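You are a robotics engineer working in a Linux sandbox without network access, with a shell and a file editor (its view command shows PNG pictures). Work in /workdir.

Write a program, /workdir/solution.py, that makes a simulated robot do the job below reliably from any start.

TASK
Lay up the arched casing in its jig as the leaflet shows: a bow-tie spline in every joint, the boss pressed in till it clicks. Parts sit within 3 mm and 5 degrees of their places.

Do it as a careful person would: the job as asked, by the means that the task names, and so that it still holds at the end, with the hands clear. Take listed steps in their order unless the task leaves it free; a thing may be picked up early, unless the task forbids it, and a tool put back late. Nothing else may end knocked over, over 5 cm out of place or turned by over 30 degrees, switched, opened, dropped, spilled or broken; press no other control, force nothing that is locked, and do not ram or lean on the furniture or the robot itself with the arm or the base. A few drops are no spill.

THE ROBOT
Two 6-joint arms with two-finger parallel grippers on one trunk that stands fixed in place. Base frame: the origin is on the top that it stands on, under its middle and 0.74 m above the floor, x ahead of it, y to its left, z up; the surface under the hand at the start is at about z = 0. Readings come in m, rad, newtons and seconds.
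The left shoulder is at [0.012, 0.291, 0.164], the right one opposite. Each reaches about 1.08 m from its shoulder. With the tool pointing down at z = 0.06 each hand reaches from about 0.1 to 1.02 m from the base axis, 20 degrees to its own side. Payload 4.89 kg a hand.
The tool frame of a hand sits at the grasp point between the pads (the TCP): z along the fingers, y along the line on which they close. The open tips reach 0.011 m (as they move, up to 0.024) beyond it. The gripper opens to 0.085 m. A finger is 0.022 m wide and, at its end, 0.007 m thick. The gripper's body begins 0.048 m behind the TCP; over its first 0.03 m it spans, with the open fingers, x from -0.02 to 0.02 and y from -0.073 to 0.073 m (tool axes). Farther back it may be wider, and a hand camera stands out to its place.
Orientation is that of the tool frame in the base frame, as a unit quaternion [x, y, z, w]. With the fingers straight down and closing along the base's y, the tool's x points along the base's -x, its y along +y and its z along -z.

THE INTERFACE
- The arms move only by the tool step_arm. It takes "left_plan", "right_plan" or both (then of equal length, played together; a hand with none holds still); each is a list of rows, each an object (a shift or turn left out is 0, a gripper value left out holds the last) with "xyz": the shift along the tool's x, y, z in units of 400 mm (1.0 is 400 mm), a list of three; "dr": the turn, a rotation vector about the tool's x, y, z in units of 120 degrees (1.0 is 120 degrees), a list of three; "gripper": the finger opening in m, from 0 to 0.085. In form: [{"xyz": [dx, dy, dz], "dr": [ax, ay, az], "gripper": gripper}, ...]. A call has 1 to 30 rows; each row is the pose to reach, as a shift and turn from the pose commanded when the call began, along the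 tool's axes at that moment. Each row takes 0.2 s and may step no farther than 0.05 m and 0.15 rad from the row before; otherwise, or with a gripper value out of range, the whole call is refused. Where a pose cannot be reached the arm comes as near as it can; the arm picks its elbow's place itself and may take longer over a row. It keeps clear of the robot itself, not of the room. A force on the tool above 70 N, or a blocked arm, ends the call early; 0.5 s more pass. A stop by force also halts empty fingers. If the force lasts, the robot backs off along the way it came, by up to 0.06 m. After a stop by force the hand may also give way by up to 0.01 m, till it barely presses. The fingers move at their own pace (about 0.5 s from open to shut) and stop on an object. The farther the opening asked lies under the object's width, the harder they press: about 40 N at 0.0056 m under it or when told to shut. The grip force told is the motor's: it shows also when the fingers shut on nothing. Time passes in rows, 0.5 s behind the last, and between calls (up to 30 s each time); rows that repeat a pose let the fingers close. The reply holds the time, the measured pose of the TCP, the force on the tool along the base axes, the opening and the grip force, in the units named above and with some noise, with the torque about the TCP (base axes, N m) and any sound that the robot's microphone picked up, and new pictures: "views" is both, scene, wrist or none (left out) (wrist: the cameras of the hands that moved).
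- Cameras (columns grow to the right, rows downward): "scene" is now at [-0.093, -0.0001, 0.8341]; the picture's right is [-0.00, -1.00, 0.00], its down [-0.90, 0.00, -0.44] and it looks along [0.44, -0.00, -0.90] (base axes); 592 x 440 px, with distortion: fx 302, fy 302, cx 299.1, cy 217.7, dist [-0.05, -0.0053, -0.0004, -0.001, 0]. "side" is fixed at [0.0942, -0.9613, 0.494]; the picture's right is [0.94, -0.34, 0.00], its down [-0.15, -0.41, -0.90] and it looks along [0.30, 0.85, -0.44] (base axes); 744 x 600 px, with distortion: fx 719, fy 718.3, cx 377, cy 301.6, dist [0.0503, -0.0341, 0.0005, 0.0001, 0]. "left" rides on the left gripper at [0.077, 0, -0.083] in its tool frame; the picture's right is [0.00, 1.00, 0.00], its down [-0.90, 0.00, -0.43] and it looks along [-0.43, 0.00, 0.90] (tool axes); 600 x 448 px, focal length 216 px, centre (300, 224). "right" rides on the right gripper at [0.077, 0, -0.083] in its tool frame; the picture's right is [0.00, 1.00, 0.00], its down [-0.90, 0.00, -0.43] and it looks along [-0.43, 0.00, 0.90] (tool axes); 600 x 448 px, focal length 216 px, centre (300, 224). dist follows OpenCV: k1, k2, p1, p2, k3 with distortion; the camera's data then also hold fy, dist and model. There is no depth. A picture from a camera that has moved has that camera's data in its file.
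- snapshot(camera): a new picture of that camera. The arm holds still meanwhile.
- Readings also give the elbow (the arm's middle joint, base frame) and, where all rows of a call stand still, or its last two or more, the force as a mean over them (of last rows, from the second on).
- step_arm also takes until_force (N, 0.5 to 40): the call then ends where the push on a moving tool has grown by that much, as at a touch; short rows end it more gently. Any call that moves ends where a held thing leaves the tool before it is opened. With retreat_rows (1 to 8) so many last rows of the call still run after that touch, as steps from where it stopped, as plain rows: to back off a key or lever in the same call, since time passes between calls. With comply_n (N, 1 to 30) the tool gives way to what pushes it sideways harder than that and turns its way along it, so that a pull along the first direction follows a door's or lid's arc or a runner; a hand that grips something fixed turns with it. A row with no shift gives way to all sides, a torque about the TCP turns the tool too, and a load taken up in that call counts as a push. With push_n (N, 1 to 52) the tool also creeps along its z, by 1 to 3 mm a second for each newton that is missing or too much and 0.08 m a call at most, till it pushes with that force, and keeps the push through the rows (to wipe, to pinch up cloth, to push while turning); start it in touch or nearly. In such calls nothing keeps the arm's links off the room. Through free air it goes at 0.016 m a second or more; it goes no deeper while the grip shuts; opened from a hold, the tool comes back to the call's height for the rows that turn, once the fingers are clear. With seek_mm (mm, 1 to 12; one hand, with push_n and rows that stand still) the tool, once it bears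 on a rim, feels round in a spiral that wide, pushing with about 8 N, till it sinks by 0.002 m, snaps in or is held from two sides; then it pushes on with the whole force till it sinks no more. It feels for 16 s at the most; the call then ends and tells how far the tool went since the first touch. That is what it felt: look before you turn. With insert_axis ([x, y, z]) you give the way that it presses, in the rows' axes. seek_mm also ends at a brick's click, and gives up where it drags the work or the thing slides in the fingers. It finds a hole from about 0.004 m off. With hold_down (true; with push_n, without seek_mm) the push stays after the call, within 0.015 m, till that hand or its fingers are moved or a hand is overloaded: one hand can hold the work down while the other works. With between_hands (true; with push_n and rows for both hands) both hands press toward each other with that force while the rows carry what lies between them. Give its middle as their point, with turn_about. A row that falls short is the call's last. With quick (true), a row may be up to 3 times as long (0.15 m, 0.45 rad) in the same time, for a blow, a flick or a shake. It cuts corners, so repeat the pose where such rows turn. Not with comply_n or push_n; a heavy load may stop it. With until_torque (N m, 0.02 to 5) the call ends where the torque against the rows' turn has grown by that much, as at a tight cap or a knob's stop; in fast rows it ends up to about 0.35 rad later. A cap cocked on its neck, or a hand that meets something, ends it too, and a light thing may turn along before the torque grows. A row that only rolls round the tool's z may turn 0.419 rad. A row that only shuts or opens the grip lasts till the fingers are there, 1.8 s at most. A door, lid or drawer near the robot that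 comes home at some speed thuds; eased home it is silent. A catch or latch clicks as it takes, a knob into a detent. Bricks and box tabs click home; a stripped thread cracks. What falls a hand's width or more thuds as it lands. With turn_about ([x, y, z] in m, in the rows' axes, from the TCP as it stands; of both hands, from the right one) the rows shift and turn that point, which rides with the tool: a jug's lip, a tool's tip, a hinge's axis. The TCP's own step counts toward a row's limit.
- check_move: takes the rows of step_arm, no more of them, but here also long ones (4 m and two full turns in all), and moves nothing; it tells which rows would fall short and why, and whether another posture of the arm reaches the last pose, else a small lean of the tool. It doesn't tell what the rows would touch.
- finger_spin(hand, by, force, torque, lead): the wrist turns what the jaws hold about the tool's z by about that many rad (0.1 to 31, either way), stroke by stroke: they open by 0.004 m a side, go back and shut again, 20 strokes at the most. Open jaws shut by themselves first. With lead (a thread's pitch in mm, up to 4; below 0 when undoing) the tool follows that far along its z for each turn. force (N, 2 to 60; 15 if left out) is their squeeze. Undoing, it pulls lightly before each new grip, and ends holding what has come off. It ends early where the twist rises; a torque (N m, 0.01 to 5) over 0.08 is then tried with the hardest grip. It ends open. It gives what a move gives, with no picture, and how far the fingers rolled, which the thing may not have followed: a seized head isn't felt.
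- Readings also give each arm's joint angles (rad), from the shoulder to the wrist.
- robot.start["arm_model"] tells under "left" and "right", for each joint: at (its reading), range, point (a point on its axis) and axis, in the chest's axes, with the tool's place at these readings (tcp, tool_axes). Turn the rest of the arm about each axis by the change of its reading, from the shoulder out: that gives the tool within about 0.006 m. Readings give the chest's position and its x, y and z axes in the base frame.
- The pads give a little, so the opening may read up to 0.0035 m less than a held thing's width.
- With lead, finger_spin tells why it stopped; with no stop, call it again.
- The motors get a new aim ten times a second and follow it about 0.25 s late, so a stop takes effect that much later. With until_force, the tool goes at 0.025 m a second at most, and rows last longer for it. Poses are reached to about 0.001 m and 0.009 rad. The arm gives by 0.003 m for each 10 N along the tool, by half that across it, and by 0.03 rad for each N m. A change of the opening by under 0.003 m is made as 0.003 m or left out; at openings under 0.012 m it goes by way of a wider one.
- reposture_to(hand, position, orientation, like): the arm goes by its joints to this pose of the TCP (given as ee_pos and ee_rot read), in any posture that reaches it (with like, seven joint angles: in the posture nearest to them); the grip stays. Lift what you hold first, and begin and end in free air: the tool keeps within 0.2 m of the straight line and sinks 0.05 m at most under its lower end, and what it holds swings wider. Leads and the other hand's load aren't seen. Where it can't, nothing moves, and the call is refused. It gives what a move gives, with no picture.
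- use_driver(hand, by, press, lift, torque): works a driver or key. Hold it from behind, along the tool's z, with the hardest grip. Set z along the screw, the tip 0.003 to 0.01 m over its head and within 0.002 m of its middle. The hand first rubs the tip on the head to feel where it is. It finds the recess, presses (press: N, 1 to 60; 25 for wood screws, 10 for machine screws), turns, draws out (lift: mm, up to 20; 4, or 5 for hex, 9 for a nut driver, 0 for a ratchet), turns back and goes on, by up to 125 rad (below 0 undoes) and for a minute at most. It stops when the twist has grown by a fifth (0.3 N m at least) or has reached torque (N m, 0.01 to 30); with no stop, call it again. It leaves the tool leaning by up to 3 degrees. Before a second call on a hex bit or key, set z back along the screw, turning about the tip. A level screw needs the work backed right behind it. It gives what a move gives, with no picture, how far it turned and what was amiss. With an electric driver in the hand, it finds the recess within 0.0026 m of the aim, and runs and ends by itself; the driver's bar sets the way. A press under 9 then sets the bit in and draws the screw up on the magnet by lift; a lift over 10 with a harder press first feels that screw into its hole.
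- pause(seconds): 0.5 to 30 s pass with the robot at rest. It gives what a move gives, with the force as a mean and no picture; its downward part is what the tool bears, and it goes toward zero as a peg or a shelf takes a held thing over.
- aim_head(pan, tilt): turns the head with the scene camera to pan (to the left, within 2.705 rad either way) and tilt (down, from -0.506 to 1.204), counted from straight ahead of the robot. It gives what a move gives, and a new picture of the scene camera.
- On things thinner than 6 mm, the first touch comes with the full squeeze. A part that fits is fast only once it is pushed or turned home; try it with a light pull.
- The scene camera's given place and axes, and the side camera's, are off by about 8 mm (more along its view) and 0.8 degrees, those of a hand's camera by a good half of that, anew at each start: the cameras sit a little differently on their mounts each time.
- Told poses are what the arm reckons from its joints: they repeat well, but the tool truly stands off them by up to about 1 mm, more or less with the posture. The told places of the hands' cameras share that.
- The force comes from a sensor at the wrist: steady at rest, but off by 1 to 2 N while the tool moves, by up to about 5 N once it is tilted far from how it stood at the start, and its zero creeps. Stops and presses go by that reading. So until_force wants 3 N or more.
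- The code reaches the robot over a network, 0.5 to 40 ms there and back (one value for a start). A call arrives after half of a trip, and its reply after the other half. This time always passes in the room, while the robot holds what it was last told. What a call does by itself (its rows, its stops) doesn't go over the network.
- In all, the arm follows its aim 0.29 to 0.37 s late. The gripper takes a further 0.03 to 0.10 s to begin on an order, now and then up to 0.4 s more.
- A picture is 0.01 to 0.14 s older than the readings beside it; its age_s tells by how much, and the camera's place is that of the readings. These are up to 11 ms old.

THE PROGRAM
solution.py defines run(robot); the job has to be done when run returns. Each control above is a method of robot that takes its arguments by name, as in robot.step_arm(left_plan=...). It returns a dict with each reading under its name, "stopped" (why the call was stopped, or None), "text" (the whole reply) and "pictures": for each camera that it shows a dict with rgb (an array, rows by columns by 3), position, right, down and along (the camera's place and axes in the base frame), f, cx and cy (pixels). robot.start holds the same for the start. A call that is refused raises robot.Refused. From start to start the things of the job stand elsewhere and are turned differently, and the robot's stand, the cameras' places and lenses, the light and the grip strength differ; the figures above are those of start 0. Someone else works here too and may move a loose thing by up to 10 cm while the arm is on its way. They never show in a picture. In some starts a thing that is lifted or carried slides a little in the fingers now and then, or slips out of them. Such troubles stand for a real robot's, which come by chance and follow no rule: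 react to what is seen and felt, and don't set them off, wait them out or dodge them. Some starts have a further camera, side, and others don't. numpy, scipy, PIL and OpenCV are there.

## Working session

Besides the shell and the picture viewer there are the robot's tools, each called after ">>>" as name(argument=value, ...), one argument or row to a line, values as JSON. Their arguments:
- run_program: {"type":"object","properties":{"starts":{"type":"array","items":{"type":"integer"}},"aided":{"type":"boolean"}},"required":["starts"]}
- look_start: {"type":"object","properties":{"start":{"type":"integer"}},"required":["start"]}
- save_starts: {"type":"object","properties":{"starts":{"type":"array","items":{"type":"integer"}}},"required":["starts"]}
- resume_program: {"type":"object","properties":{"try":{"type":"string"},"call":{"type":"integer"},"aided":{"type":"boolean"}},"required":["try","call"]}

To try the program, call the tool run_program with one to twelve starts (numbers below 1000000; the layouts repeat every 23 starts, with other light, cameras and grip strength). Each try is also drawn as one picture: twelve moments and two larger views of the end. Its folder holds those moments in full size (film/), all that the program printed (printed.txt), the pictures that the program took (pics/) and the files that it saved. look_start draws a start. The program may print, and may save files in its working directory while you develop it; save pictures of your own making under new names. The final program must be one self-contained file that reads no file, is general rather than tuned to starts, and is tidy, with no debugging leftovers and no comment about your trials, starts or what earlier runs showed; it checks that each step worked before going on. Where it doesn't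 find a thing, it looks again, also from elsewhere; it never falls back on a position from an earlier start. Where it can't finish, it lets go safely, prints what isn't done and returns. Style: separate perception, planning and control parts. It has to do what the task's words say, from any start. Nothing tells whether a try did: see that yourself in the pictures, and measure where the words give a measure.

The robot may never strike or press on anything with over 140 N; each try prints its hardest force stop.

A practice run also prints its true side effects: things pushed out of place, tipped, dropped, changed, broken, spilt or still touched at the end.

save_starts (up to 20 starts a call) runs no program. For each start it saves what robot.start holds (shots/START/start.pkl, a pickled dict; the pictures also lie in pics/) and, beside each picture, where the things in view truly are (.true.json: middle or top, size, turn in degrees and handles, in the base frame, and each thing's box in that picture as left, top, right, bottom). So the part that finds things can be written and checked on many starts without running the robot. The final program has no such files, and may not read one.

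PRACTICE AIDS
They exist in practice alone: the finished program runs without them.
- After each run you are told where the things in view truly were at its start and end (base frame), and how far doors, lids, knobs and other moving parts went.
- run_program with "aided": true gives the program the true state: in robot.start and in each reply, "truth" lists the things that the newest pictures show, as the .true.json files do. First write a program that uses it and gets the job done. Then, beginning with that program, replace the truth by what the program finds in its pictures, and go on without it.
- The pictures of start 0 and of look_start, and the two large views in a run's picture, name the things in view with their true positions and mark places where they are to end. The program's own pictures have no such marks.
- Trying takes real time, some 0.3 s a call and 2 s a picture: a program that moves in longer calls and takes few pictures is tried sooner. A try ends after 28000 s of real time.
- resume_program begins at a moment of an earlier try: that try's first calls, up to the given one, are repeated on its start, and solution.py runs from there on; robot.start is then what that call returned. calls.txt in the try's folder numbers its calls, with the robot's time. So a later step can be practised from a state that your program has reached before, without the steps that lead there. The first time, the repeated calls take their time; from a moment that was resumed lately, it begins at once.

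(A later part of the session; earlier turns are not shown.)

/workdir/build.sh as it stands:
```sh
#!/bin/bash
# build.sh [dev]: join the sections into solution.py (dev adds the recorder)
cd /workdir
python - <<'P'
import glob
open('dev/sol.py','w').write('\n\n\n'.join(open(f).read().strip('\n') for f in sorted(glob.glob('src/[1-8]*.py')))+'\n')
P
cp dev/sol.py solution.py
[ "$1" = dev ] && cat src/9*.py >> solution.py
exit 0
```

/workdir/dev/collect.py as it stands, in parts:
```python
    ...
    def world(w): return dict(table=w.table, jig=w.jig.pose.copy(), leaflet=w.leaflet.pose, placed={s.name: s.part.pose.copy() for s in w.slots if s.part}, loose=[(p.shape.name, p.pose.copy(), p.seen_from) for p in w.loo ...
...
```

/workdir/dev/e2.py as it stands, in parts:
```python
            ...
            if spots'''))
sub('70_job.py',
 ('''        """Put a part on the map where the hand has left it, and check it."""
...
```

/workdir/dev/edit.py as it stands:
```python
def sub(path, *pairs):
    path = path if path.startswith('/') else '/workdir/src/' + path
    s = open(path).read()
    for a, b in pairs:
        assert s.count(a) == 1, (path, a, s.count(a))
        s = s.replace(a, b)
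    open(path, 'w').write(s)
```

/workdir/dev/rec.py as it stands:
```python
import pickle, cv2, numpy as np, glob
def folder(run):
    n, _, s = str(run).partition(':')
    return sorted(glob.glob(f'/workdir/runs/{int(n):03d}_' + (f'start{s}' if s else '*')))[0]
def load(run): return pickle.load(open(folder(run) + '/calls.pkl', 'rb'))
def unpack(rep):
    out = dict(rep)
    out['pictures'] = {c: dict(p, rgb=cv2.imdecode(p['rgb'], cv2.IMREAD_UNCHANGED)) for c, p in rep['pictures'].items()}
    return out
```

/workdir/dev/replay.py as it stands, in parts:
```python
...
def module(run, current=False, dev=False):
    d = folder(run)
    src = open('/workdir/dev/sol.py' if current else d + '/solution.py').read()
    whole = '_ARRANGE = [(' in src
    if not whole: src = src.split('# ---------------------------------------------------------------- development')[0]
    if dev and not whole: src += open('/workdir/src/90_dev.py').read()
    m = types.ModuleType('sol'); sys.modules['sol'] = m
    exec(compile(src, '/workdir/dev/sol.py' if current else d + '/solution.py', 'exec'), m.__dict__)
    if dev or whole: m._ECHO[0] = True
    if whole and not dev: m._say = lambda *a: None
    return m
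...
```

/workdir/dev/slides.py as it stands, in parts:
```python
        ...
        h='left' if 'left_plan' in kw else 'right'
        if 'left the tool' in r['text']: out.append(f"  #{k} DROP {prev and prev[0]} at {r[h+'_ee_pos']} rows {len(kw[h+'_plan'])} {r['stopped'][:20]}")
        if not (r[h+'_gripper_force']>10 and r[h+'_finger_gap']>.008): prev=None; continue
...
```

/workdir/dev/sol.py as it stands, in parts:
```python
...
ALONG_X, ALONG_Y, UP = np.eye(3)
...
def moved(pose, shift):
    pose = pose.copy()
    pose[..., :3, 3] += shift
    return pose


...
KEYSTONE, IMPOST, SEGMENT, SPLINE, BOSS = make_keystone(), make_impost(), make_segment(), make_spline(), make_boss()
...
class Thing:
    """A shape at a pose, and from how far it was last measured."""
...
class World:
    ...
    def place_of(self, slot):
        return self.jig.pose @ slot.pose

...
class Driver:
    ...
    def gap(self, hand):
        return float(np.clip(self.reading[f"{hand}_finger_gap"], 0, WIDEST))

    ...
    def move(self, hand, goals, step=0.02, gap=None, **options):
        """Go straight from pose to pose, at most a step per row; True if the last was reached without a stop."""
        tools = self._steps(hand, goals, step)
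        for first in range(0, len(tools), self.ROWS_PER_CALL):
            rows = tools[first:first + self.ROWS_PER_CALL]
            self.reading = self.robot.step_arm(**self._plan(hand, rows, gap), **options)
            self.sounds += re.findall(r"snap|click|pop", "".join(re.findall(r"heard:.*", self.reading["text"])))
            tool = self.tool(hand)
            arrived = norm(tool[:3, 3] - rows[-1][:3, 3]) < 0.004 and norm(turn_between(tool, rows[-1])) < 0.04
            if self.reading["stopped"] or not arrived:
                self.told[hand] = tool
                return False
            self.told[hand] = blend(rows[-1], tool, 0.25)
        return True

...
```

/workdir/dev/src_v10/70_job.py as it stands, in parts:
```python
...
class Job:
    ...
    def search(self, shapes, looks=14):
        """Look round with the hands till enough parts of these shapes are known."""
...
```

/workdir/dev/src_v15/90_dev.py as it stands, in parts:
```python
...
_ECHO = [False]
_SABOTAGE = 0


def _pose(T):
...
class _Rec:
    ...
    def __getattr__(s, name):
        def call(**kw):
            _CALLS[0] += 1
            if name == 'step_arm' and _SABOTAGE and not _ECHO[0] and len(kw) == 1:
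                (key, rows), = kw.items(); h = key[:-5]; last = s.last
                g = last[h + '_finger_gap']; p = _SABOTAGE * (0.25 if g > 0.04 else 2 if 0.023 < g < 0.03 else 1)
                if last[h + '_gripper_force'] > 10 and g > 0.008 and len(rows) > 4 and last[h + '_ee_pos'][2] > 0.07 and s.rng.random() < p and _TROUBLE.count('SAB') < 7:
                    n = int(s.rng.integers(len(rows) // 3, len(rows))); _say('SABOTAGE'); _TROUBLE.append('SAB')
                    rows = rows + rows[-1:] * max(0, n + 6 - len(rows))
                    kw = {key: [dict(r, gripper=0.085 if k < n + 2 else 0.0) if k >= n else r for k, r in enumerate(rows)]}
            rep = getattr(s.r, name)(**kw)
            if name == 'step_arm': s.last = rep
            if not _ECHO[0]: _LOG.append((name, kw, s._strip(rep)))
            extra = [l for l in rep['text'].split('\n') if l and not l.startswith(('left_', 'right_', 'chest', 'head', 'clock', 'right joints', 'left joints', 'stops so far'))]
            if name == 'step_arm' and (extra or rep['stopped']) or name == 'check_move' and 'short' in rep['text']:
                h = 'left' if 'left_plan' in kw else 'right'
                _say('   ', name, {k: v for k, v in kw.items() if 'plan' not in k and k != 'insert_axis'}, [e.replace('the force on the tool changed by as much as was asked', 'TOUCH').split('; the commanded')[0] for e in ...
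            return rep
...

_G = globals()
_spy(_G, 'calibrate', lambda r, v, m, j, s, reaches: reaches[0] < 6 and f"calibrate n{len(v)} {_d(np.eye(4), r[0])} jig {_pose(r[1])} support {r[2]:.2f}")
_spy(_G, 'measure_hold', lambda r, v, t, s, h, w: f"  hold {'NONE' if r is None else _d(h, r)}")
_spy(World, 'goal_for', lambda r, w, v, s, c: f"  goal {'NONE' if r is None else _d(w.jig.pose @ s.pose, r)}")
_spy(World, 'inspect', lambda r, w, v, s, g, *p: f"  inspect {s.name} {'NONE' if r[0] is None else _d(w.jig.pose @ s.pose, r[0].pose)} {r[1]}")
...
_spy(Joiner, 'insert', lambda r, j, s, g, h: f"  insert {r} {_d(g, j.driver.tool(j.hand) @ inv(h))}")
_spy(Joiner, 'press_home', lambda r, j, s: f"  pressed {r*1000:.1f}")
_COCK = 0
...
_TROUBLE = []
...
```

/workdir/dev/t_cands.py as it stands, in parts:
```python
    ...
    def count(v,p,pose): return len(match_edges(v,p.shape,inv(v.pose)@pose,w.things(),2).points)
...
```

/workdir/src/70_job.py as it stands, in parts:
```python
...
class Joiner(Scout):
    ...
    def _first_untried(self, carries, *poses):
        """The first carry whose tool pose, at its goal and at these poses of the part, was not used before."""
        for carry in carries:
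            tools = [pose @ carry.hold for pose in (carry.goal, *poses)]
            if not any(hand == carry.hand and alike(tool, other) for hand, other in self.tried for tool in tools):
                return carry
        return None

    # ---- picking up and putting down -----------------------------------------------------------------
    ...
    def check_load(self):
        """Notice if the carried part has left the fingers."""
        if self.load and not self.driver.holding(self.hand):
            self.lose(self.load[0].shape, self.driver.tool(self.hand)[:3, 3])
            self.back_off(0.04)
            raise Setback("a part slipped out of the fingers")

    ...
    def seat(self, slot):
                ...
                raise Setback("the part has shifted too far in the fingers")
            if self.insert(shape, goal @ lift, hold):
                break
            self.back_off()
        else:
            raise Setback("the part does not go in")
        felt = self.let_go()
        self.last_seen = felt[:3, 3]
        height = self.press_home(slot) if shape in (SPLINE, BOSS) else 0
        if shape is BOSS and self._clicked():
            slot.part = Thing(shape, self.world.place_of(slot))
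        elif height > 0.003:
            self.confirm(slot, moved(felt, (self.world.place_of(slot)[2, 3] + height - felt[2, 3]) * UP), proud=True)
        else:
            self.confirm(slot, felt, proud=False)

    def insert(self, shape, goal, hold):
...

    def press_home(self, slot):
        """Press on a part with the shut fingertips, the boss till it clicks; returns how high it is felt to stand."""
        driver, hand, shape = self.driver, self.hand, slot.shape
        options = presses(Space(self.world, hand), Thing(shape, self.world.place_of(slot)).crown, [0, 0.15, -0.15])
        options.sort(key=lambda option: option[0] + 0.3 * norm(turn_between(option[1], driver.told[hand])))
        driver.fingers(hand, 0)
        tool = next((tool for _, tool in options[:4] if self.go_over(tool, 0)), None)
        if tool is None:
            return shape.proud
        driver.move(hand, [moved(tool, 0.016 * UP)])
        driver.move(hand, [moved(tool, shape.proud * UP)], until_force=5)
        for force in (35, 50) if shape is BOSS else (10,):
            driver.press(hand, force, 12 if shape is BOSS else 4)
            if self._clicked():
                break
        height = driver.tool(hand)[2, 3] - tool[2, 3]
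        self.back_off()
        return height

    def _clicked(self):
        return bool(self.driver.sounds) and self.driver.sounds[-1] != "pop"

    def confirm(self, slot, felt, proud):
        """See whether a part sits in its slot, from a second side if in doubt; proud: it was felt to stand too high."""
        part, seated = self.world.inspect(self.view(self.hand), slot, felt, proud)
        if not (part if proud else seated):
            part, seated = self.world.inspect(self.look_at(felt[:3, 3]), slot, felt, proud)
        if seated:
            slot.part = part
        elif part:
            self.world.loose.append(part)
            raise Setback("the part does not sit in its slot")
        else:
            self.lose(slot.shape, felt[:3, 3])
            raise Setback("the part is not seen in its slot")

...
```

```bash
cd /workdir/dev; python - <<'E'
from edit import sub
sub('70_job.py',
('''        height = self.press_home(slot) if shape in (SPLINE, BOSS) else 0
        if shape is BOSS and self._clicked():
            slot.part = Thing(shape, self.world.place_of(slot))
        elif height > 0.003:
            self.confirm(slot, moved(felt, (self.world.place_of(slot)[2, 3] + height - felt[2, 3]) * UP), proud=True)
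        else:
            self.confirm(slot, felt, proud=False)
''','''        if shape in (SPLINE, BOSS):
            self.settle(slot, felt)
        else:
            self.confirm(slot, felt)
'''),
('''    def press_home(self, slot):
        """Press on a part with the shut fingertips, the boss till it clicks; returns how high it is felt to stand."""
''','''    def settle(self, slot, felt):
        """Press a part home: the boss is there once it clicks, a spline once its top is felt at the right height."""
        place, height = self.world.place_of(slot), self.press_home(slot)
        if height is None:
            self.confirm(slot, felt)
        elif self._clicked() if slot.shape is BOSS else abs(height) < 0.002:
            slot.part = Thing(slot.shape, place)
        else:
            self.confirm(slot, moved(felt, (place[2, 3] + max(height, 0) - felt[2, 3]) * UP), proud=height > 0.003)

    def press_home(self, slot):
        """Press on a part with the shut fingertips; returns how much too high it stands, or None if out of reach."""
'''),
("            return shape.proud\n","            return None\n"),
("    def confirm(self, slot, felt, proud):","    def confirm(self, slot, felt, proud=False):"))
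sub('90_dev.py',('f"  pressed {r*1000:.1f}"','f"  pressed {r and round(r*1000,1)}"'))
import glob,re,collections
L=collections.Counter(); S=collections.Counter(); per=[]
for f in sorted(glob.glob('../runs/*/log.txt')):
    t=open(f).read()
    if 'SABOTAGE' in t or 'ARRANGE' in t: continue
    shape=None; n=0; sl=[]
    for l in t.split('\n'):
        m=re.search(r'(SEAT|SHIFT|CARRY|PICK) (\w+)',l)
        if m: shape=m.group(2); L[shape]+=1; n+=1
        if 'slipped out' in l: S[shape]+=1; sl.append(shape[:3] if shape else '?')
    if n: per.append((f.split('/')[2],sl))
print(L,S,len(per)); print([(a,b) for a,b in per if b])
E
```

```text
Counter({'spline': 493, 'segment': 299, 'impost': 165, 'keystone': 76, 'boss': 63}) Counter({'spline': 15, 'segment': 9, 'impost': 6, 'keystone': 3}) 65
[('011_start20', ['seg']), ('014_start23', ['spl']), ('014_start25', ['spl']), ('014_start37', ['spl']), ('014_start45', ['seg', 'spl', 'spl', 'spl']), ('016_start50', ['key', 'spl']), ('016_start54', ['key', 'spl']), ('016_start56', ['spl', 'spl']), ('016_start59', ['imp', 'seg', 'seg', 'seg']), ('016_start61', ['imp']), ('016_start62', ['spl', 'spl']), ('019_start83', ['spl']), ('019_start90', ['imp']), ('023_start100', ['seg', 'seg', 'spl']), ('023_start101', ['spl']), ('023_start92', ['key']), ('023_start94', ['imp']), ('023_start96', ['imp', 'seg']), ('023_start97', ['imp', 'seg'])]
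```

```bash
cd /workdir/dev; python - <<'E'
import glob,re
from rec import *
for f in sorted(glob.glob('../runs/*/log.txt')):
    t=open(f).read()
    if 'SABOTAGE' in t or 'ARRANGE' in t or 'slipped out' not in t: continue
    L=pickle.load(open(f.replace('log.txt','calls.pkl'),'rb'))
    for l in t.split('\n'):
        m=re.search(r'#(\d+) (SEAT|SHIFT) (\w+) \((\S+?),(\S+?),.*-> \((\S+?),(\S+?),',l)
        if m: last=m
        if 'left the tool' in l:
            k=int(l.split()[0][1:]); h='left' if 'left_plan' in L[k][1] else 'right'
            j=max(i for i in range(k) if L[i][0]=='step_arm' and len(L[i][1].get(h+'_plan',[]))==1 and L[i][1][h+'_plan'][0].get('gripper')==0)
            p=np.array(L[k][2][h+'_ee_pos'])*1000; a=np.array([float(last.group(4)),float(last.group(5))]); b=np.array([float(last.group(6)),float(last.group(7))])
            print(f.split('/')[2],last.group(3)[:4],'call+',k-j,re.search(r'row \d+',l).group(),'of',len(L[k][1][h+'_plan']),'dt',round(L[k][2]['clock']-L[j][2]['clock'],1),'from pick',round(np.linalg.norm(p[:2]-a)),'to goal',round(np.linalg.norm(p[:2]-b)),'z',round(p[2]))
E
```

```text
011_start20 segm call+ 2 row 7 of 20 dt 3.6 from pick 68 to goal 157 z 95
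014_start23 spli call+ 2 row 7 of 20 dt 3.6 from pick 122 to goal 349 z 112
014_start25 spli call+ 2 row 12 of 19 dt 4.8 from pick 442 to goal 173 z 118
014_start37 spli call+ 2 row 7 of 12 dt 3.4 from pick 209 to goal 119 z 114
014_start45 segm call+ 2 row 6 of 11 dt 3.5 from pick 101 to goal 57 z 98
014_start45 spli call+ 2 row 7 of 12 dt 3.5 from pick 125 to goal 84 z 112
014_start45 spli call+ 2 row 5 of 20 dt 3.4 from pick 46 to goal 229 z 112
014_start45 spli call+ 2 row 4 of 20 dt 2.9 from pick 43 to goal 14 z 84
016_start50 keys call+ 2 row 8 of 20 dt 3.8 from pick 80 to goal 195 z 88
016_start50 spli call+ 2 row 15 of 20 dt 5.4 from pick 173 to goal 462 z 107
016_start54 keys call+ 1 row 5 of 5 dt 1.5 from pick 2 to goal 372 z 81
016_start54 spli call+ 2 row 10 of 12 dt 4.1 from pick 296 to goal 89 z 121
016_start56 spli call+ 2 row 8 of 20 dt 3.6 from pick 44 to goal 117 z 104
016_start56 spli call+ 2 row 5 of 20 dt 3.0 from pick 60 to goal 269 z 100
016_start59 impo call+ 3 row 6 of 16 dt 8.1 from pick 381 to goal 140 z 103
016_start59 segm call+ 2 row 5 of 16 dt 3.2 from pick 97 to goal 276 z 94
016_start59 segm call+ 1 row 5 of 5 dt 1.5 from pick 1 to goal 491 z 89
016_start59 segm call+ 2 row 5 of 20 dt 3.2 from pick 87 to goal 408 z 110
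016_start61 impo call+ 2 row 16 of 20 dt 5.5 from pick 365 to goal 247 z 98
016_start62 spli call+ 1 row 5 of 5 dt 1.7 from pick 1 to goal 354 z 95
016_start62 spli call+ 2 row 5 of 20 dt 3.2 from pick 131 to goal 483 z 114
019_start83 spli call+ 1 row 5 of 5 dt 1.6 from pick 1 to goal 291 z 96
019_start90 impo call+ 1 row 5 of 5 dt 1.6 from pick 1 to goal 669 z 86
023_start100 segm call+ 1 row 5 of 5 dt 1.5 from pick 0 to goal 474 z 88
023_start100 segm call+ 1 row 5 of 5 dt 1.8 from pick 0 to goal 472 z 90
023_start100 spli call+ 1 row 5 of 5 dt 1.5 from pick 1 to goal 253 z 94
023_start101 spli call+ 1 row 5 of 5 dt 1.6 from pick 1 to goal 518 z 97
023_start92 keys call+ 2 row 8 of 10 dt 3.8 from pick 247 to goal 63 z 94
023_start94 impo call+ 3 row 10 of 10 dt 9.0 from pick 303 to goal 1 z 105
023_start96 impo call+ 1 row 5 of 5 dt 1.6 from pick 8 to goal 348 z 89
023_start96 segm call+ 1 row 5 of 5 dt 1.8 from pick 1 to goal 336 z 89
023_start97 impo call+ 1 row 5 of 5 dt 1.5 from pick 25 to goal 128 z 80
023_start97 segm call+ 2 row 11 of 20 dt 4.4 from pick 93 to goal 485 z 110
```

```bash
cd /workdir/dev; python - <<'E'
from edit import sub
sub('90_dev.py',
("_SABOTAGE = 0\n","_SABOTAGE = 0\n_BOSSDROPS = 0\n"),
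("if name == 'step_arm' and _SABOTAGE and not","if name == 'step_arm' and (_SABOTAGE or _BOSSDROPS) and not"),
("                if last[h + '_gripper_force'] > 10 and g > 0.008",
 "                if _BOSSDROPS: p = (0.2 if len(rows) < 7 else 0.8) * (_TROUBLE.count('SAB') < _BOSSDROPS and _NOW[0] == ('seat', 'boss'))\n                if last[h + '_gripper_force'] > 10 and g > 0.008"),
("_G = globals()\n","_G = globals()\n_NOW = [None]\n_spy(Joiner, 'choose', lambda r, j, s: _NOW.__setitem__(0, (r[1].kind, r[0].shape.name)))\n"))
E
cd ..; cp -r src dev/src_v16; ./build.sh dev; sed -i 's/^_BOSSDROPS = 0$/_BOSSDROPS = 3/' solution.py; python -c "import solution"
```

```text
(no output)
```

>>> run_program(
  starts=[0,1,2,3,4,6,7,8,10,11],
  aided=true,
)

```text
start 0: the program ran to its end; ended at 791 s after 440 calls; force stops 0; side effects: none; picture: runs/024_start0/film.png
truly, at the start (base frame, m): tapered keystone middle [0.394, -0.335, 0.015], turned -139.0 degrees; reeded impost block middle [0.351, -0.441, 0.011], turned 156.0 degrees; reeded impost block middle [0.162, -0.324, 0.011], turned 111.0 degrees; curved casing segment middle [0.345, 0.271, 0.011], turned 92.0 degrees; curved casing segment middle [0.471, 0.465, 0.011], turned -11.0 degrees; curved casing segment middle [0.471, 0.294, 0.011], turned 173.0 degrees; curved casing segment middle [0.192, 0.336, 0.011], turned -93.0 degrees; bow-tie spline middle [0.143, -0.251, 0.012], turned 169.0 degrees; bow-tie spline middle [0.272, -0.307, 0.012], turned -74.0 degrees; bow-tie spline middle [0.476, -0.314, 0.012], turned -161.0 degrees; bow-tie spline middle [0.212, -0.44, 0.012], turned -169.0 degrees; bow-tie spline middle [0.45, -0.45, 0.012], turned 144.0 degrees;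 bow-tie spline middle [0.522, -0.493, 0.012], turned 175.0 degrees; round walnut boss middle [0.404, -0.53, 0.01], turned 137.0 degrees; leaflet middle [0.632, -0.045, 0.133], turned -89.0 degrees
truly, at the end (base frame, m): tapered keystone middle [0.422, -0.03, 0.033], turned -90.0 degrees; reeded impost block middle [0.232, -0.184, 0.029], turned -90.0 degrees; reeded impost block middle [0.232, 0.124, 0.029], turned -90.0 degrees; curved casing segment middle [0.308, -0.171, 0.029], turned -160.0 degrees; curved casing segment middle [0.308, 0.11, 0.029], turned -20.0 degrees; curved casing segment middle [0.387, -0.104, 0.029], turned -119.0 degrees; curved casing segment middle [0.387, 0.043, 0.029], turned -61.0 degrees; bow-tie spline middle [0.256, 0.124, 0.042], turned 89.0 degrees; bow-tie spline middle [0.356, 0.087, 0.042], turned -130.0 degrees; bow-tie spline middle [0.256, -0.184, 0.042], turned 90.0 degrees; bow-tie spline middle [0.408, -0.006, 0.042], turned -171.0 degrees; bow-tie spline middle [0.356, -0.147, 0.042], turned -50.0 degrees; bow-tie spline middle [0.408, -0.055, 0.042], turned -9.0 degrees; round walnut boss middle [0.445, -0.03, 0.05], turned -139.0 degrees
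The casing is laid up, and the boss is home.
440 calls 765 s real 76 s cpu #64 the fingers did not shut on the part; SAB; #349 slip; SAB; #388 slip; SAB; #404 slip

start 1: the program ran to its end; ended at 567 s after 352 calls; force stops 0; side effects: none; picture: runs/024_start1/film.png
truly, at the start (base frame, m): tapered keystone middle [0.004, -0.264, 0.015], turned -56.0 degrees; reeded impost block middle [0.376, -0.469, 0.011], turned 126.0 degrees; reeded impost block middle [0.507, -0.454, 0.011], turned -120.0 degrees; curved casing segment middle [0.12, 0.055, 0.011], turned -83.0 degrees; curved casing segment middle [0.194, 0.305, 0.011], turned 106.0 degrees; curved casing segment middle [0.245, 0.167, 0.011], turned 5.0 degrees; curved casing segment middle [0.39, 0.262, 0.011], turned -58.0 degrees; bow-tie spline middle [0.209, -0.456, 0.012], turned -164.0 degrees; bow-tie spline middle [0.264, -0.426, 0.012], turned -174.0 degrees; bow-tie spline middle [0.268, -0.595, 0.012], turned 85.0 degrees; bow-tie spline middle [0.12, -0.109, 0.012], turned -160.0 degrees; bow-tie spline middle [0.485, -0.552, 0.012], turned 26.0 degrees; bow-tie spline middle [0.529, -0.379, 0.012], turned -29.0 degrees; round walnut boss middle [0.191, -0.551, 0.01], turned -152.0 degrees; leaflet middle [0.628, -0.114, 0.133], turned -92.0 degrees; glued panel middle [0.4, -0.98, 0.07], turned 0.0 degrees
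truly, at the end (base frame, m): tapered keystone middle [0.422, -0.129, 0.033], turned -90.0 degrees; reeded impost block middle [0.233, -0.284, 0.029], turned -90.0 degrees; reeded impost block middle [0.231, 0.024, 0.029], turned -90.0 degrees; curved casing segment middle [0.387, -0.056, 0.029], turned -61.0 degrees; curved casing segment middle [0.307, 0.011, 0.029], turned -20.0 degrees; curved casing segment middle [0.309, -0.271, 0.029], turned -160.0 degrees; curved casing segment middle [0.387, -0.203, 0.029], turned -119.0 degrees; bow-tie spline middle [0.408, -0.105, 0.042], turned -171.0 degrees; bow-tie spline middle [0.355, -0.012, 0.042], turned -130.0 degrees; bow-tie spline middle [0.357, -0.247, 0.042], turned -49.0 degrees; bow-tie spline middle [0.257, -0.284, 0.042], turned 90.0 degrees; bow-tie spline middle [0.408, -0.154, 0.042], turned -9.0 degrees; bow-tie spline middle [0.256, 0.024, 0.042], turned -90.0 degrees; round walnut boss middle [0.445, -0.129, 0.05], turned 118.0 degrees
The casing is laid up, and the boss is home.
352 calls 509 s real 35 s cpu #100 a part is not where it was

start 2: the program ran to its end; ended at 844 s after 469 calls; force stops 0; side effects: none; picture: runs/024_start2/film.png
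truly, at the start (base frame, m): tapered keystone middle [0.37, -0.366, 0.015], turned 174.0 degrees; reeded impost block middle [0.235, -0.228, 0.011], turned -164.0 degrees; reeded impost block middle [0.502, -0.221, 0.011], turned 51.0 degrees; curved casing segment middle [0.095, 0.203, 0.011], turned 56.0 degrees; curved casing segment middle [0.192, 0.45, 0.011], turned -86.0 degrees; curved casing segment middle [0.385, 0.375, 0.011], turned -3.0 degrees; curved casing segment middle [0.416, 0.568, 0.011], turned 72.0 degrees; bow-tie spline middle [0.223, -0.47, 0.012], turned -54.0 degrees; bow-tie spline middle [0.391, -0.196, 0.012], turned 79.0 degrees; bow-tie spline middle [0.151, -0.284, 0.012], turned -23.0 degrees; bow-tie spline middle [0.394, -0.286, 0.012], turned -38.0 degrees; bow-tie spline middle [0.114, -0.104, 0.012], turned -1.0 degrees; bow-tie spline middle [0.587, -0.28, 0.012], turned 99.0 degrees; round walnut boss middle [0.163, -0.02, 0.01], turned 32.0 degrees; leaflet middle [0.61, 0.091, 0.133], turned -89.0 degrees
truly, at the end (base frame, m): tapered keystone middle [0.422, 0.069, 0.033], turned -90.0 degrees; reeded impost block middle [0.231, 0.224, 0.029], turned -90.0 degrees; reeded impost block middle [0.232, -0.084, 0.029], turned -90.0 degrees; curved casing segment middle [0.307, -0.071, 0.029], turned -160.0 degrees; curved casing segment middle [0.387, 0.143, 0.029], turned -61.0 degrees; curved casing segment middle [0.387, -0.004, 0.029], turned -119.0 degrees; curved casing segment middle [0.308, 0.211, 0.029], turned -20.0 degrees; bow-tie spline middle [0.408, 0.094, 0.042], turned 10.0 degrees; bow-tie spline middle [0.256, -0.085, 0.042], turned -90.0 degrees; bow-tie spline middle [0.256, 0.223, 0.042],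 turned -90.0 degrees; bow-tie spline middle [0.408, 0.045, 0.042], turned 171.0 degrees; bow-tie spline middle [0.356, -0.047, 0.042], turned -49.0 degrees; bow-tie spline middle [0.356, 0.187, 0.042], turned 50.0 degrees; round walnut boss middle [0.445, 0.069, 0.05], turned 20.0 degrees
The casing is laid up, and the boss is home.
469 calls 771 s real 86 s cpu #75 a part is not where it was; SAB; #340 slip; SAB; #385 slip; #390 there is no room for the fingers; SAB; #414 slip

start 3: the program ran to its end; ended at 754 s after 434 calls; force stops 0; side effects: none; picture: runs/024_start3/film.png
truly, at the start (base frame, m): tapered keystone middle [0.223, -0.397, 0.015], turned -180.0 degrees; reeded impost block middle [0.41, -0.287, 0.011], turned -70.0 degrees; reeded impost block middle [0.55, -0.247, 0.011], turned 107.0 degrees; curved casing segment middle [0.256, 0.36, 0.011], turned -5.0 degrees; curved casing segment middle [0.207, 0.486, 0.011], turned 71.0 degrees; curved casing segment middle [0.392, 0.355, 0.011], turned -90.0 degrees; curved casing segment middle [0.539, 0.481, 0.011], turned 133.0 degrees; bow-tie spline middle [0.15, 0.052, 0.012], turned -173.0 degrees; bow-tie spline middle [0.072, -0.125, 0.012], turned 138.0 degrees; bow-tie spline middle [0.144, -0.202, 0.012], turned 61.0 degrees; bow-tie spline middle [0.22, -0.327, 0.012], turned 93.0 degrees; bow-tie spline middle [0.445, -0.41, 0.012], turned -29.0 degrees; bow-tie spline middle [0.349, -0.188, 0.012], turned 27.0 degrees; round walnut boss middle [0.31, -0.271, 0.01], turned -114.0 degrees; leaflet middle [0.632, 0.121, 0.133], turned -89.0 degrees
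truly, at the end (base frame, m): tapered keystone middle [0.422, 0.07, 0.033], turned -90.0 degrees; reeded impost block middle [0.233, 0.224, 0.029], turned -90.0 degrees; reeded impost block middle [0.232, -0.084, 0.029], turned -90.0 degrees; curved casing segment middle [0.308, 0.211, 0.029], turned -21.0 degrees; curved casing segment middle [0.387, 0.143, 0.029], turned -61.0 degrees; curved casing segment middle [0.308, -0.071, 0.029], turned -160.0 degrees; curved casing segment middle [0.387, -0.004, 0.029], turned -119.0 degrees; bow-tie spline middle [0.256, -0.084, 0.042], turned 90.0 degrees; bow-tie spline middle [0.257, 0.224, 0.042], turned 90.0 degrees; bow-tie spline middle [0.409, 0.045, 0.042], turned -9.0 degrees; bow-tie spline middle [0.357, 0.187, 0.042], turned 50.0 degrees; bow-tie spline middle [0.408, 0.094, 0.042], turned -171.0 degrees; bow-tie spline middle [0.356, -0.047, 0.042], turned -50.0 degrees; round walnut boss middle [0.445, 0.07, 0.05], turned 5.0 degrees
The casing is laid up, and the boss is home.
434 calls 723 s real 62 s cpu #65 slip; #71 a part is not where it was; #97 slip; #181 slip; #333 slip; SAB; #367 slip

start 4: the program ran to its end; ended at 755 s after 451 calls; force stops 0; side effects: none; picture: runs/024_start4/film.png
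truly, at the start (base frame, m): tapered keystone middle [0.391, -0.399, 0.015], turned 71.0 degrees; reeded impost block middle [0.522, -0.465, 0.011], turned -107.0 degrees; reeded impost block middle [0.487, -0.574, 0.011], turned 97.0 degrees; curved casing segment middle [0.361, 0.146, 0.011], turned 0.0 degrees; curved casing segment middle [0.202, 0.214, 0.011], turned -38.0 degrees; curved casing segment middle [0.585, 0.146, 0.011], turned -6.0 degrees; curved casing segment middle [0.441, 0.321, 0.011], turned 33.0 degrees; bow-tie spline middle [0.284, -0.406, 0.012], turned 40.0 degrees; bow-tie spline middle [0.264, -0.543, 0.012], turned -50.0 degrees; bow-tie spline middle [0.424, -0.521, 0.012], turned -34.0 degrees; bow-tie spline middle [0.135, -0.528, 0.012], turned -26.0 degrees; bow-tie spline middle [0.065, -0.257, 0.012], turned -147.0 degrees; bow-tie spline middle [0.286, -0.608, 0.012], turned 22.0 degrees; round walnut boss middle [0.155, -0.271, 0.01], turned 108.0 degrees; leaflet middle [0.608, -0.171, 0.133], turned -92.0 degrees; glued panel middle [0.4, -0.98, 0.07], turned 0.0 degrees
truly, at the end (base frame, m): tapered keystone middle [0.422, -0.13, 0.033], turned -90.0 degrees; reeded impost block middle [0.232, 0.024, 0.029], turned -90.0 degrees; reeded impost block middle [0.232, -0.284, 0.029], turned -90.0 degrees; curved casing segment middle [0.308, -0.271, 0.029], turned -160.0 degrees; curved casing segment middle [0.387, -0.203, 0.029], turned -119.0 degrees; curved casing segment middle [0.387, -0.056, 0.029], turned -60.0 degrees; curved casing segment middle [0.308, 0.011, 0.029], turned -20.0 degrees; bow-tie spline middle [0.408, -0.154, 0.042], turned -9.0 degrees; bow-tie spline middle [0.256, 0.025, 0.042],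 turned -90.0 degrees; bow-tie spline middle [0.257, -0.284, 0.042], turned 90.0 degrees; bow-tie spline middle [0.408, -0.105, 0.042], turned -171.0 degrees; bow-tie spline middle [0.355, -0.012, 0.042], turned -130.0 degrees; bow-tie spline middle [0.356, -0.247, 0.042], turned -49.0 degrees; round walnut boss middle [0.445, -0.13, 0.05], turned -28.0 degrees
The casing is laid up, and the boss is home.
451 calls 696 s real 63 s cpu #138 the part does not sit in its slot; SAB; #371 slip; SAB; #398 slip

start 6: the program ran to its end; ended at 1121 s after 598 calls; force stops 0; side effects: none; picture: runs/024_start6/film.png
truly, at the start (base frame, m): tapered keystone middle [0.411, -0.235, 0.015], turned -65.0 degrees; reeded impost block middle [0.409, -0.339, 0.011], turned -80.0 degrees; reeded impost block middle [0.604, -0.297, 0.011], turned 97.0 degrees; curved casing segment middle [0.102, 0.247, 0.011], turned -5.0 degrees; curved casing segment middle [0.211, 0.376, 0.011], turned 63.0 degrees; curved casing segment middle [0.473, 0.347, 0.011], turned 1.0 degrees; curved casing segment middle [0.349, 0.447, 0.011], turned 164.0 degrees; bow-tie spline middle [0.105, 0.009, 0.012], turned 162.0 degrees; bow-tie spline middle [0.184, -0.318, 0.012], turned -95.0 degrees; bow-tie spline middle [0.157, -0.152, 0.012], turned 144.0 degrees; bow-tie spline middle [0.374, -0.474, 0.012], turned -168.0 degrees; bow-tie spline middle [0.27, -0.159, 0.012], turned -1.0 degrees; bow-tie spline middle [0.325, -0.429, 0.012], turned 12.0 degrees; round walnut boss middle [0.536, -0.29, 0.01], turned 153.0 degrees; leaflet middle [0.621, 0.015, 0.133], turned -93.0 degrees
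truly, at the end (base frame, m): tapered keystone middle [0.422, 0.069, 0.033], turned -90.0 degrees; reeded impost block middle [0.231, 0.224, 0.029], turned -90.0 degrees; reeded impost block middle [0.232, -0.084, 0.029], turned -90.0 degrees; curved casing segment middle [0.387, -0.004, 0.029], turned -119.0 degrees; curved casing segment middle [0.387, 0.143, 0.029], turned -61.0 degrees; curved casing segment middle [0.308, -0.071, 0.029], turned -160.0 degrees; curved casing segment middle [0.308, 0.211, 0.029], turned -20.0 degrees; bow-tie spline middle [0.408, 0.095, 0.042], turned 9.0 degrees; bow-tie spline middle [0.356, 0.187, 0.042], turned -130.0 degrees; bow-tie spline middle [0.256, -0.084, 0.042], turned -90.0 degrees; bow-tie spline middle [0.409, 0.046, 0.042], turned 171.0 degrees; bow-tie spline middle [0.255, 0.224, 0.042], turned 90.0 degrees; bow-tie spline middle [0.356, -0.047, 0.042], turned -49.0 degrees; round walnut boss middle [0.423, -0.079, 0.034], turned -82.0 degrees
Stopped: at the boss, the fingers did not shut on the part.
Not done: boss.
598 calls 984 s real 145 s cpu SAB; #356 slip; #404 the fingers did not shut on the part; #412 a part is not where it was; #426 the fingers did not shut on the part; #435 the fingers did not shut on the part; #438 a part is not where it was; #503 a part is not where it was; #512 slip; #517 a part is not where it was; #535 a part is not where it was; SAB; #545 slip; #559 the fingers did not shut on the part; #573 the fingers did

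start 7: the program ran to its end; ended at 906 s after 539 calls; force stops 1, the hardest at 70 N; side effects: none; picture: runs/024_start7/film.png
truly, at the start (base frame, m): tapered keystone middle [0.548, -0.241, 0.015], turned -94.0 degrees; reeded impost block middle [0.209, -0.204, 0.011], turned 96.0 degrees; reeded impost block middle [0.254, -0.367, 0.011], turned 88.0 degrees; curved casing segment middle [0.094, 0.238, 0.011], turned 4.0 degrees; curved casing segment middle [0.269, 0.375, 0.011], turned -2.0 degrees; curved casing segment middle [0.531, 0.381, 0.011], turned 168.0 degrees; curved casing segment middle [0.453, 0.509, 0.011], turned -31.0 degrees; bow-tie spline middle [0.106, 0.065, 0.012], turned 133.0 degrees; bow-tie spline middle [0.392, -0.485, 0.012], turned 163.0 degrees; bow-tie spline middle [0.034, -0.282, 0.012], turned 117.0 degrees; bow-tie spline middle [0.088, -0.081, 0.012], turned -35.0 degrees; bow-tie spline middle [0.275, -0.262, 0.012], turned 53.0 degrees; bow-tie spline middle [0.457, -0.293, 0.012], turned -86.0 degrees; round walnut boss middle [0.283, -0.46, 0.01], turned -165.0 degrees; leaflet middle [0.612, 0.094, 0.133], turned -88.0 degrees
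truly, at the end (base frame, m): tapered keystone middle [0.422, 0.07, 0.033], turned -90.0 degrees; reeded impost block middle [0.232, -0.084, 0.029], turned -90.0 degrees; reeded impost block middle [0.232, 0.224, 0.029], turned -90.0 degrees; curved casing segment middle [0.387, 0.143, 0.029], turned -61.0 degrees; curved casing segment middle [0.308, 0.211, 0.029], turned -20.0 degrees; curved casing segment middle [0.387, -0.003, 0.029], turned -119.0 degrees; curved casing segment middle [0.308, -0.071, 0.029], turned -160.0 degrees; bow-tie spline middle [0.356, 0.187, 0.042], turned 50.0 degrees; bow-tie spline middle [0.256, 0.224, 0.042], turned -90.0 degrees; bow-tie spline middle [0.409, 0.094, 0.042], turned -171.0 degrees; bow-tie spline middle [0.256, -0.084, 0.042], turned 90.0 degrees; bow-tie spline middle [0.356, -0.047, 0.042], turned -49.0 degrees; bow-tie spline middle [0.409, 0.046, 0.042], turned 170.0 degrees; round walnut boss middle [0.311, -0.157, 0.014], turned -90.0 degrees
Stopped: at the boss, the fingers did not shut on the part.
Not done: boss.
539 calls 831 s real 70 s cpu #45 slip; #106 a part is not where it was; #267 slip; SAB; #368 slip; #376 there is no room for the fingers; #378 no boss can be reached; #387 slip; #400 the fingers did not shut on the part; #404 a part is not where it was; #408 there is no room for the fingers; #450 slip; #466 the fingers did not shut on the part; #475 the fingers did not shut on the part; #479 a part is not where it was; #481 n

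start 8: the program ran to its end; ended at 766 s after 405 calls; force stops 0; side effects: none; picture: runs/024_start8/film.png
truly, at the start (base frame, m): tapered keystone middle [0.365, -0.347, 0.015], turned -1.0 degrees; reeded impost block middle [0.272, -0.331, 0.011], turned -179.0 degrees; reeded impost block middle [0.473, -0.356, 0.011], turned -97.0 degrees; curved casing segment middle [0.1, 0.293, 0.011], turned 164.0 degrees; curved casing segment middle [0.422, 0.336, 0.011], turned -100.0 degrees; curved casing segment middle [0.533, 0.313, 0.011], turned 97.0 degrees; curved casing segment middle [0.415, 0.49, 0.011], turned -1.0 degrees; bow-tie spline middle [0.201, -0.417, 0.012], turned -129.0 degrees; bow-tie spline middle [0.457, -0.203, 0.012], turned 98.0 degrees; bow-tie spline middle [0.525, -0.285, 0.012], turned 115.0 degrees; bow-tie spline middle [0.129, -0.072, 0.012], turned -92.0 degrees; bow-tie spline middle [0.35, -0.491, 0.012], turned 137.0 degrees; bow-tie spline middle [0.117, -0.213, 0.012], turned 53.0 degrees; round walnut boss middle [0.414, -0.428, 0.01], turned 106.0 degrees; leaflet middle [0.604, 0.005, 0.133], turned -88.0 degrees
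truly, at the end (base frame, m): tapered keystone middle [0.422, 0.021, 0.033], turned -90.0 degrees; reeded impost block middle [0.231, 0.174, 0.029], turned -90.0 degrees; reeded impost block middle [0.232, -0.134, 0.029], turned -90.0 degrees; curved casing segment middle [0.387, 0.095, 0.029], turned -60.0 degrees; curved casing segment middle [0.308, -0.121, 0.029], turned -160.0 degrees; curved casing segment middle [0.307, 0.161, 0.029], turned -20.0 degrees; curved casing segment middle [0.387, -0.054, 0.029], turned -119.0 degrees; bow-tie spline middle [0.408, 0.046, 0.042], turned -171.0 degrees; bow-tie spline middle [0.355, 0.138, 0.042], turned 50.0 degrees; bow-tie spline middle [0.356, -0.098, 0.042], turned -50.0 degrees; bow-tie spline middle [0.256, -0.134, 0.042], turned 90.0 degrees; bow-tie spline middle [0.408, -0.004, 0.042], turned -9.0 degrees; bow-tie spline middle [0.255, 0.174, 0.042], turned 90.0 degrees; round walnut boss middle [0.496, -0.093, 0.01], turned -96.0 degrees
Stopped: at the boss, no boss can be reached.
Not done: boss.
405 calls 704 s real 63 s cpu SAB; #348 slip; #354 no boss can be reached; #356 no boss can be reached; #358 no boss can be reached; #360 no boss can be reached; #362 no boss can be reached; #364 no boss can be reached; #367 no boss can be reached; #370 no boss can be reached; #373 no boss can be reached; #376 no boss can be reached; #379 no boss can be reached; #382 no boss can be reached; #385 no boss can be reached; #388 no

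start 10: the program ran to its end; ended at 653 s after 375 calls; force stops 0; side effects: none; picture: runs/024_start10/film.png
truly, at the start (base frame, m): tapered keystone middle [0.017, -0.151, 0.015], turned -64.0 degrees; reeded impost block middle [0.463, -0.252, 0.011], turned -24.0 degrees; reeded impost block middle [0.141, -0.289, 0.011], turned -112.0 degrees; curved casing segment middle [0.259, 0.4, 0.011], turned 15.0 degrees; curved casing segment middle [0.367, 0.571, 0.011], turned 0.0 degrees; curved casing segment middle [0.585, 0.325, 0.011], turned 171.0 degrees; curved casing segment middle [0.51, 0.43, 0.011], turned -13.0 degrees; bow-tie spline middle [0.367, -0.324, 0.012], turned -82.0 degrees; bow-tie spline middle [0.376, -0.191, 0.012], turned -61.0 degrees; bow-tie spline middle [0.229, -0.216, 0.012], turned -55.0 degrees; bow-tie spline middle [0.124, -0.117, 0.012], turned -6.0 degrees; bow-tie spline middle [0.245, -0.363, 0.012], turned -159.0 degrees; bow-tie spline middle [0.196, -0.431, 0.012], turned -156.0 degrees; round walnut boss middle [0.271, -0.425, 0.01], turned 39.0 degrees; leaflet middle [0.609, 0.037, 0.133], turned -90.0 degrees
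truly, at the end (base frame, m): tapered keystone middle [0.422, 0.069, 0.033], turned -90.0 degrees; reeded impost block middle [0.231, -0.084, 0.029], turned -90.0 degrees; reeded impost block middle [0.232, 0.224, 0.029], turned -90.0 degrees; curved casing segment middle [0.308, 0.211, 0.029], turned -20.0 degrees; curved casing segment middle [0.387, -0.004, 0.029], turned -120.0 degrees; curved casing segment middle [0.387, 0.144, 0.029], turned -61.0 degrees; curved casing segment middle [0.307, -0.071, 0.029], turned -160.0 degrees; bow-tie spline middle [0.256, 0.224, 0.042], turned -90.0 degrees; bow-tie spline middle [0.256, -0.084, 0.042], turned 90.0 degrees; bow-tie spline middle [0.356, -0.048, 0.042], turned 130.0 degrees; bow-tie spline middle [0.408, 0.045, 0.042], turned 171.0 degrees; bow-tie spline middle [0.356, 0.188, 0.042], turned -131.0 degrees; bow-tie spline middle [0.408, 0.094, 0.042], turned 10.0 degrees; round walnut boss middle [0.445, 0.069, 0.05], turned -57.0 degrees
The casing is laid up, and the boss is home.
375 calls 594 s real 34 s cpu

start 11: the program ran to its end; ended at 1016 s after 557 calls; force stops 0; side effects: none; picture: runs/024_start11/film.png
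truly, at the start (base frame, m): tapered keystone middle [0.434, -0.467, 0.015], turned -150.0 degrees; reeded impost block middle [0.652, -0.363, 0.011], turned -67.0 degrees; reeded impost block middle [0.323, -0.557, 0.011], turned 47.0 degrees; curved casing segment middle [0.149, 0.178, 0.011], turned 66.0 degrees; curved casing segment middle [0.189, 0.362, 0.011], turned -87.0 degrees; curved casing segment middle [0.421, 0.277, 0.011], turned 176.0 degrees; curved casing segment middle [0.454, 0.454, 0.011], turned 47.0 degrees; bow-tie spline middle [0.39, -0.324, 0.012], turned 120.0 degrees; bow-tie spline middle [0.132, -0.008, 0.012], turned 113.0 degrees; bow-tie spline middle [0.524, -0.317, 0.012], turned -130.0 degrees; bow-tie spline middle [0.357, -0.396, 0.012], turned 178.0 degrees; bow-tie spline middle [0.195, -0.501, 0.012], turned -122.0 degrees; bow-tie spline middle [0.27, -0.373, 0.012], turned 80.0 degrees; round walnut boss middle [0.176, -0.37, 0.01], turned -140.0 degrees; leaflet middle [0.615, -0.039, 0.133], turned -84.0 degrees
truly, at the end (base frame, m): tapered keystone middle [0.422, -0.03, 0.033], turned -90.0 degrees; reeded impost block middle [0.232, -0.184, 0.029], turned -90.0 degrees; reeded impost block middle [0.231, 0.124, 0.029], turned -90.0 degrees; curved casing segment middle [0.307, 0.111, 0.029], turned -20.0 degrees; curved casing segment middle [0.387, 0.043, 0.029], turned -61.0 degrees; curved casing segment middle [0.308, -0.171, 0.029], turned -160.0 degrees; curved casing segment middle [0.387, -0.104, 0.029], turned -119.0 degrees; bow-tie spline middle [0.256, -0.184, 0.042], turned -89.0 degrees; bow-tie spline middle [0.255, 0.124, 0.042], turned 90.0 degrees; bow-tie spline middle [0.408, -0.055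, 0.042], turned 171.0 degrees; bow-tie spline middle [0.356, -0.148, 0.042], turned 130.0 degrees; bow-tie spline middle [0.408, -0.006, 0.042], turned 9.0 degrees; bow-tie spline middle [0.356, 0.087, 0.042], turned 50.0 degrees; round walnut boss middle [0.445, -0.03, 0.05], turned -69.0 degrees
The casing is laid up, and the boss is home.
557 calls 934 s real 73 s cpu #315 slip; SAB; #423 slip; #471 the hand cannot get there; #474 slip; SAB; #506 slip
```

```bash
cd /workdir/dev; cat > t_boss2.py <<'E'
"""t_boss2.py run from to: the log with the boss's truth interleaved."""
import sys,re; from rec import *
L=load(sys.argv[1]); a,b=int(sys.argv[2]),int(sys.argv[3]); name=sys.argv[4] if sys.argv[4:] else 'boss'
lines={}
for l in open(folder(sys.argv[1])+'/log.txt'):
    if l.startswith('#'): lines.setdefault(int(l.split()[0][1:]),[]).append(re.sub(r'\s+',' ',l.strip())[:175])
last=None
for k in range(a,min(b,len(L))):
    n,kw,r=L[k]; t=[(tuple(round(c*1000) for c in t['centre']),t['tilt']) for t in r.get('truth',[]) if name in t['name']]
    h='left' if 'left_plan' in kw else 'right'
    shut=n=='step_arm' and len(kw[h+'_plan'])==1 and kw[h+'_plan'][0].get('gripper')==0
    held=n=='step_arm' and r[h+'_finger_gap']>0.006 and r[h+'_gripper_force']>5
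    if shut: print(f'#{k} SHUT gap',r[h+'_finger_gap'],t)
    elif t and t!=last and not held: print(f'#{k} true',t)
    last=t or last
    for l in lines.get(k,[]):
        if not re.search(r'look (left|right)|FIND MISS|goal|on jig boss: False',l): print(l)
E
python t_boss2.py 24:6 340 520 | head -120
```

```text
#340 SHUT gap 0.0 [((536, -290, 10), 0)]
#344 step_arm {'until_force': 5} ['stopped in row 1 (left hand): TOUCH'] [0.4088, 0.0949, 0.0779] [0.1, 0.7, 0.5] 0.0
#346 pressed 0.5
#346 == boss t=613.4
#346 SEAT boss (536.5,-289.2,-0.0 yaw15.9 tilt0.0) left w0.027 cost 1.0 lean 10 -> (444.9,71.2,43.0 yaw-89.9 tilt0.0)
#352 SHUT gap 0.0277 [((536, -290, 10), 0)]
#354 true [((276, 102, 34), 180)]
#354 SABOTAGE
#356 SETBACK a part slipped out of the fingers
#394 on jig boss: (276.6,101.8,44.6 yaw126.7 tilt178.8)
#394 SHIFT boss (276.6,101.8,44.6 yaw126.7 tilt178.8) left w0.027 cost 32.7 lean 30 -> (387.5,363.0,13.9 yaw6.7 tilt90.0)
#401 SHUT gap 0.0 [((252, 78, 34), 180)]
#404 SETBACK the fingers did not shut on the part
#404 SHIFT boss (275.8,102.3,44.5 yaw126.9 tilt178.4) right w0.027 cost 32.5 lean 30 -> (319.8,-216.6,13.9 yaw-173.1 tilt90.0)
#412 SETBACK a part is not where it was
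#416 on jig boss: (253.1,78.6,46.5 yaw-162.7 tilt177.8)
#416 SHIFT boss (253.1,78.6,46.5 yaw-162.7 tilt177.8) right w0.027 cost 32.2 lean 30 -> (321.5,-216.2,13.9 yaw-162.7 tilt90.0)
#423 SHUT gap 0.0 [((202, -35, 34), 178)]
#424 true [((202, -34, 34), 180)]
#426 SETBACK the fingers did not shut on the part
#426 SHIFT boss (252.7,78.5,45.5 yaw-162.7 tilt178.3) right w0.027 cost 36.0 lean 30 -> (321.5,-216.2,13.9 yaw-162.7 tilt90.0)
#432 SHUT gap 0.0 [((202, -34, 34), 180)]
#435 SETBACK the fingers did not shut on the part
#435 SHIFT boss (252.7,78.5,45.5 yaw-162.7 tilt178.3) right w0.027 cost 49.6 lean 1 -> (318.6,-206.8,19.7 yaw-162.7 tilt180.0)
#438 SETBACK a part is not where it was
#442 on jig boss: (202.9,-34.3,44.8 yaw130.8 tilt178.6)
#442 SHIFT boss (202.9,-34.3,44.8 yaw130.8 tilt178.6) right w0.027 cost 48.9 lean 1 -> (318.6,-206.8,19.7 yaw130.8 tilt180.0)
#448 SHUT gap 0.014 [((203, -33, 34), 179)]
#449 set down at (318.6,-206.8,19.7 yaw130.8 tilt180.0)
#453 step_arm {'until_force': 5} ['stopped in row 3 (right hand): TOUCH'] [0.319, -0.2064, 0.0372] [0.8, -0.1, 0.9] 0.014
#456 SHIFT boss (319.8,-207.0,19.7 yaw130.6 tilt180.0) right w0.027 cost 30.4 lean 30 -> (350.4,-226.5,13.9 yaw-169.4 tilt90.0)
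#462 SHUT gap 0.0277 [((319, -207, 10), 180)]
#463 set down at (350.4,-226.5,13.9 yaw-169.4 tilt90.0)
#467 step_arm {'until_force': 5} ['stopped in row 3 (right hand): TOUCH'] [0.3523, -0.236, 0.0258] [0.2, 0.0, 1.4] 0.0277
#468 true [((348, -217, 14), 90)]
#470 SHIFT boss (349.1,-227.5,13.9 yaw-169.9 tilt90.0) right w0.027 cost 14.8 lean 20 -> (319.9,-213.8,4.7 yaw-169.9 tilt46.0)
#477 SHUT gap 0.0277 [((347, -218, 15), 90)]
#478 set down at (319.9,-213.8,4.7 yaw-169.9 tilt46.0)
#482 step_arm {'until_force': 5} ['stopped in row 3 (right hand): TOUCH'] [0.3201, -0.2106, 0.0281] [1.7, -0.4, 0.2] 0.0277
#485 SHIFT boss (320.4,-214.7,4.7 yaw-170.1 tilt46.0) right w0.027 cost 3.0 lean 20 -> (348.6,-216.8,0.0 yaw-170.1 tilt0.0)
#491 SHUT gap 0.0277 [((320, -207, 11), 47)]
#492 set down at (348.6,-216.8,0.0 yaw-170.1 tilt0.0)
#496 step_arm {'until_force': 5} ['stopped in row 3 (right hand): TOUCH'] [0.3508, -0.2234, 0.0294] [0.9, -1.1, 1.2] 0.0277
#497 true [((349, -217, 10), 0)]
#499 SHIFT boss (351.1,-230.8,13.9 yaw-173.5 tilt90.0) right w0.027 cost 10.5 lean 30 -> (368.6,-246.8,0.0 yaw-173.5 tilt0.0)
#503 SETBACK a part is not where it was
#503 SEAT boss (349.5,-215.9,0.0 yaw-172.6 tilt0.0) right w0.027 cost 0.0 lean 0 -> (444.9,71.2,43.0 yaw-89.9 tilt0.0)
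#510 SHUT gap 0.0274 [((349, -217, 10), 0)]
#511 true [((341, -224, 12), 28)]
#511 step_arm {} ['stopped in row 5 (right hand): the held thing left the tool'] [0.3496, -0.2168, 0.0909] [-0.2, -0.3, -0.4] 0.0
#512 true [((344, -226, 11), 46)]
#512 SETBACK a part slipped out of the fingers
#514 SHIFT boss (336.7,-230.7,4.7 yaw104.4 tilt46.0) right w0.027 cost 3.1 lean 20 -> (368.6,-246.8,0.0 yaw74.4 tilt0.0)
#517 SETBACK a part is not where it was
#517 SHIFT boss (338.6,-221.1,4.7 yaw80.3 tilt46.0) right w0.027 cost 2.8 lean 24 -> (368.6,-206.8,0.0 yaw80.3 tilt0.0)
```

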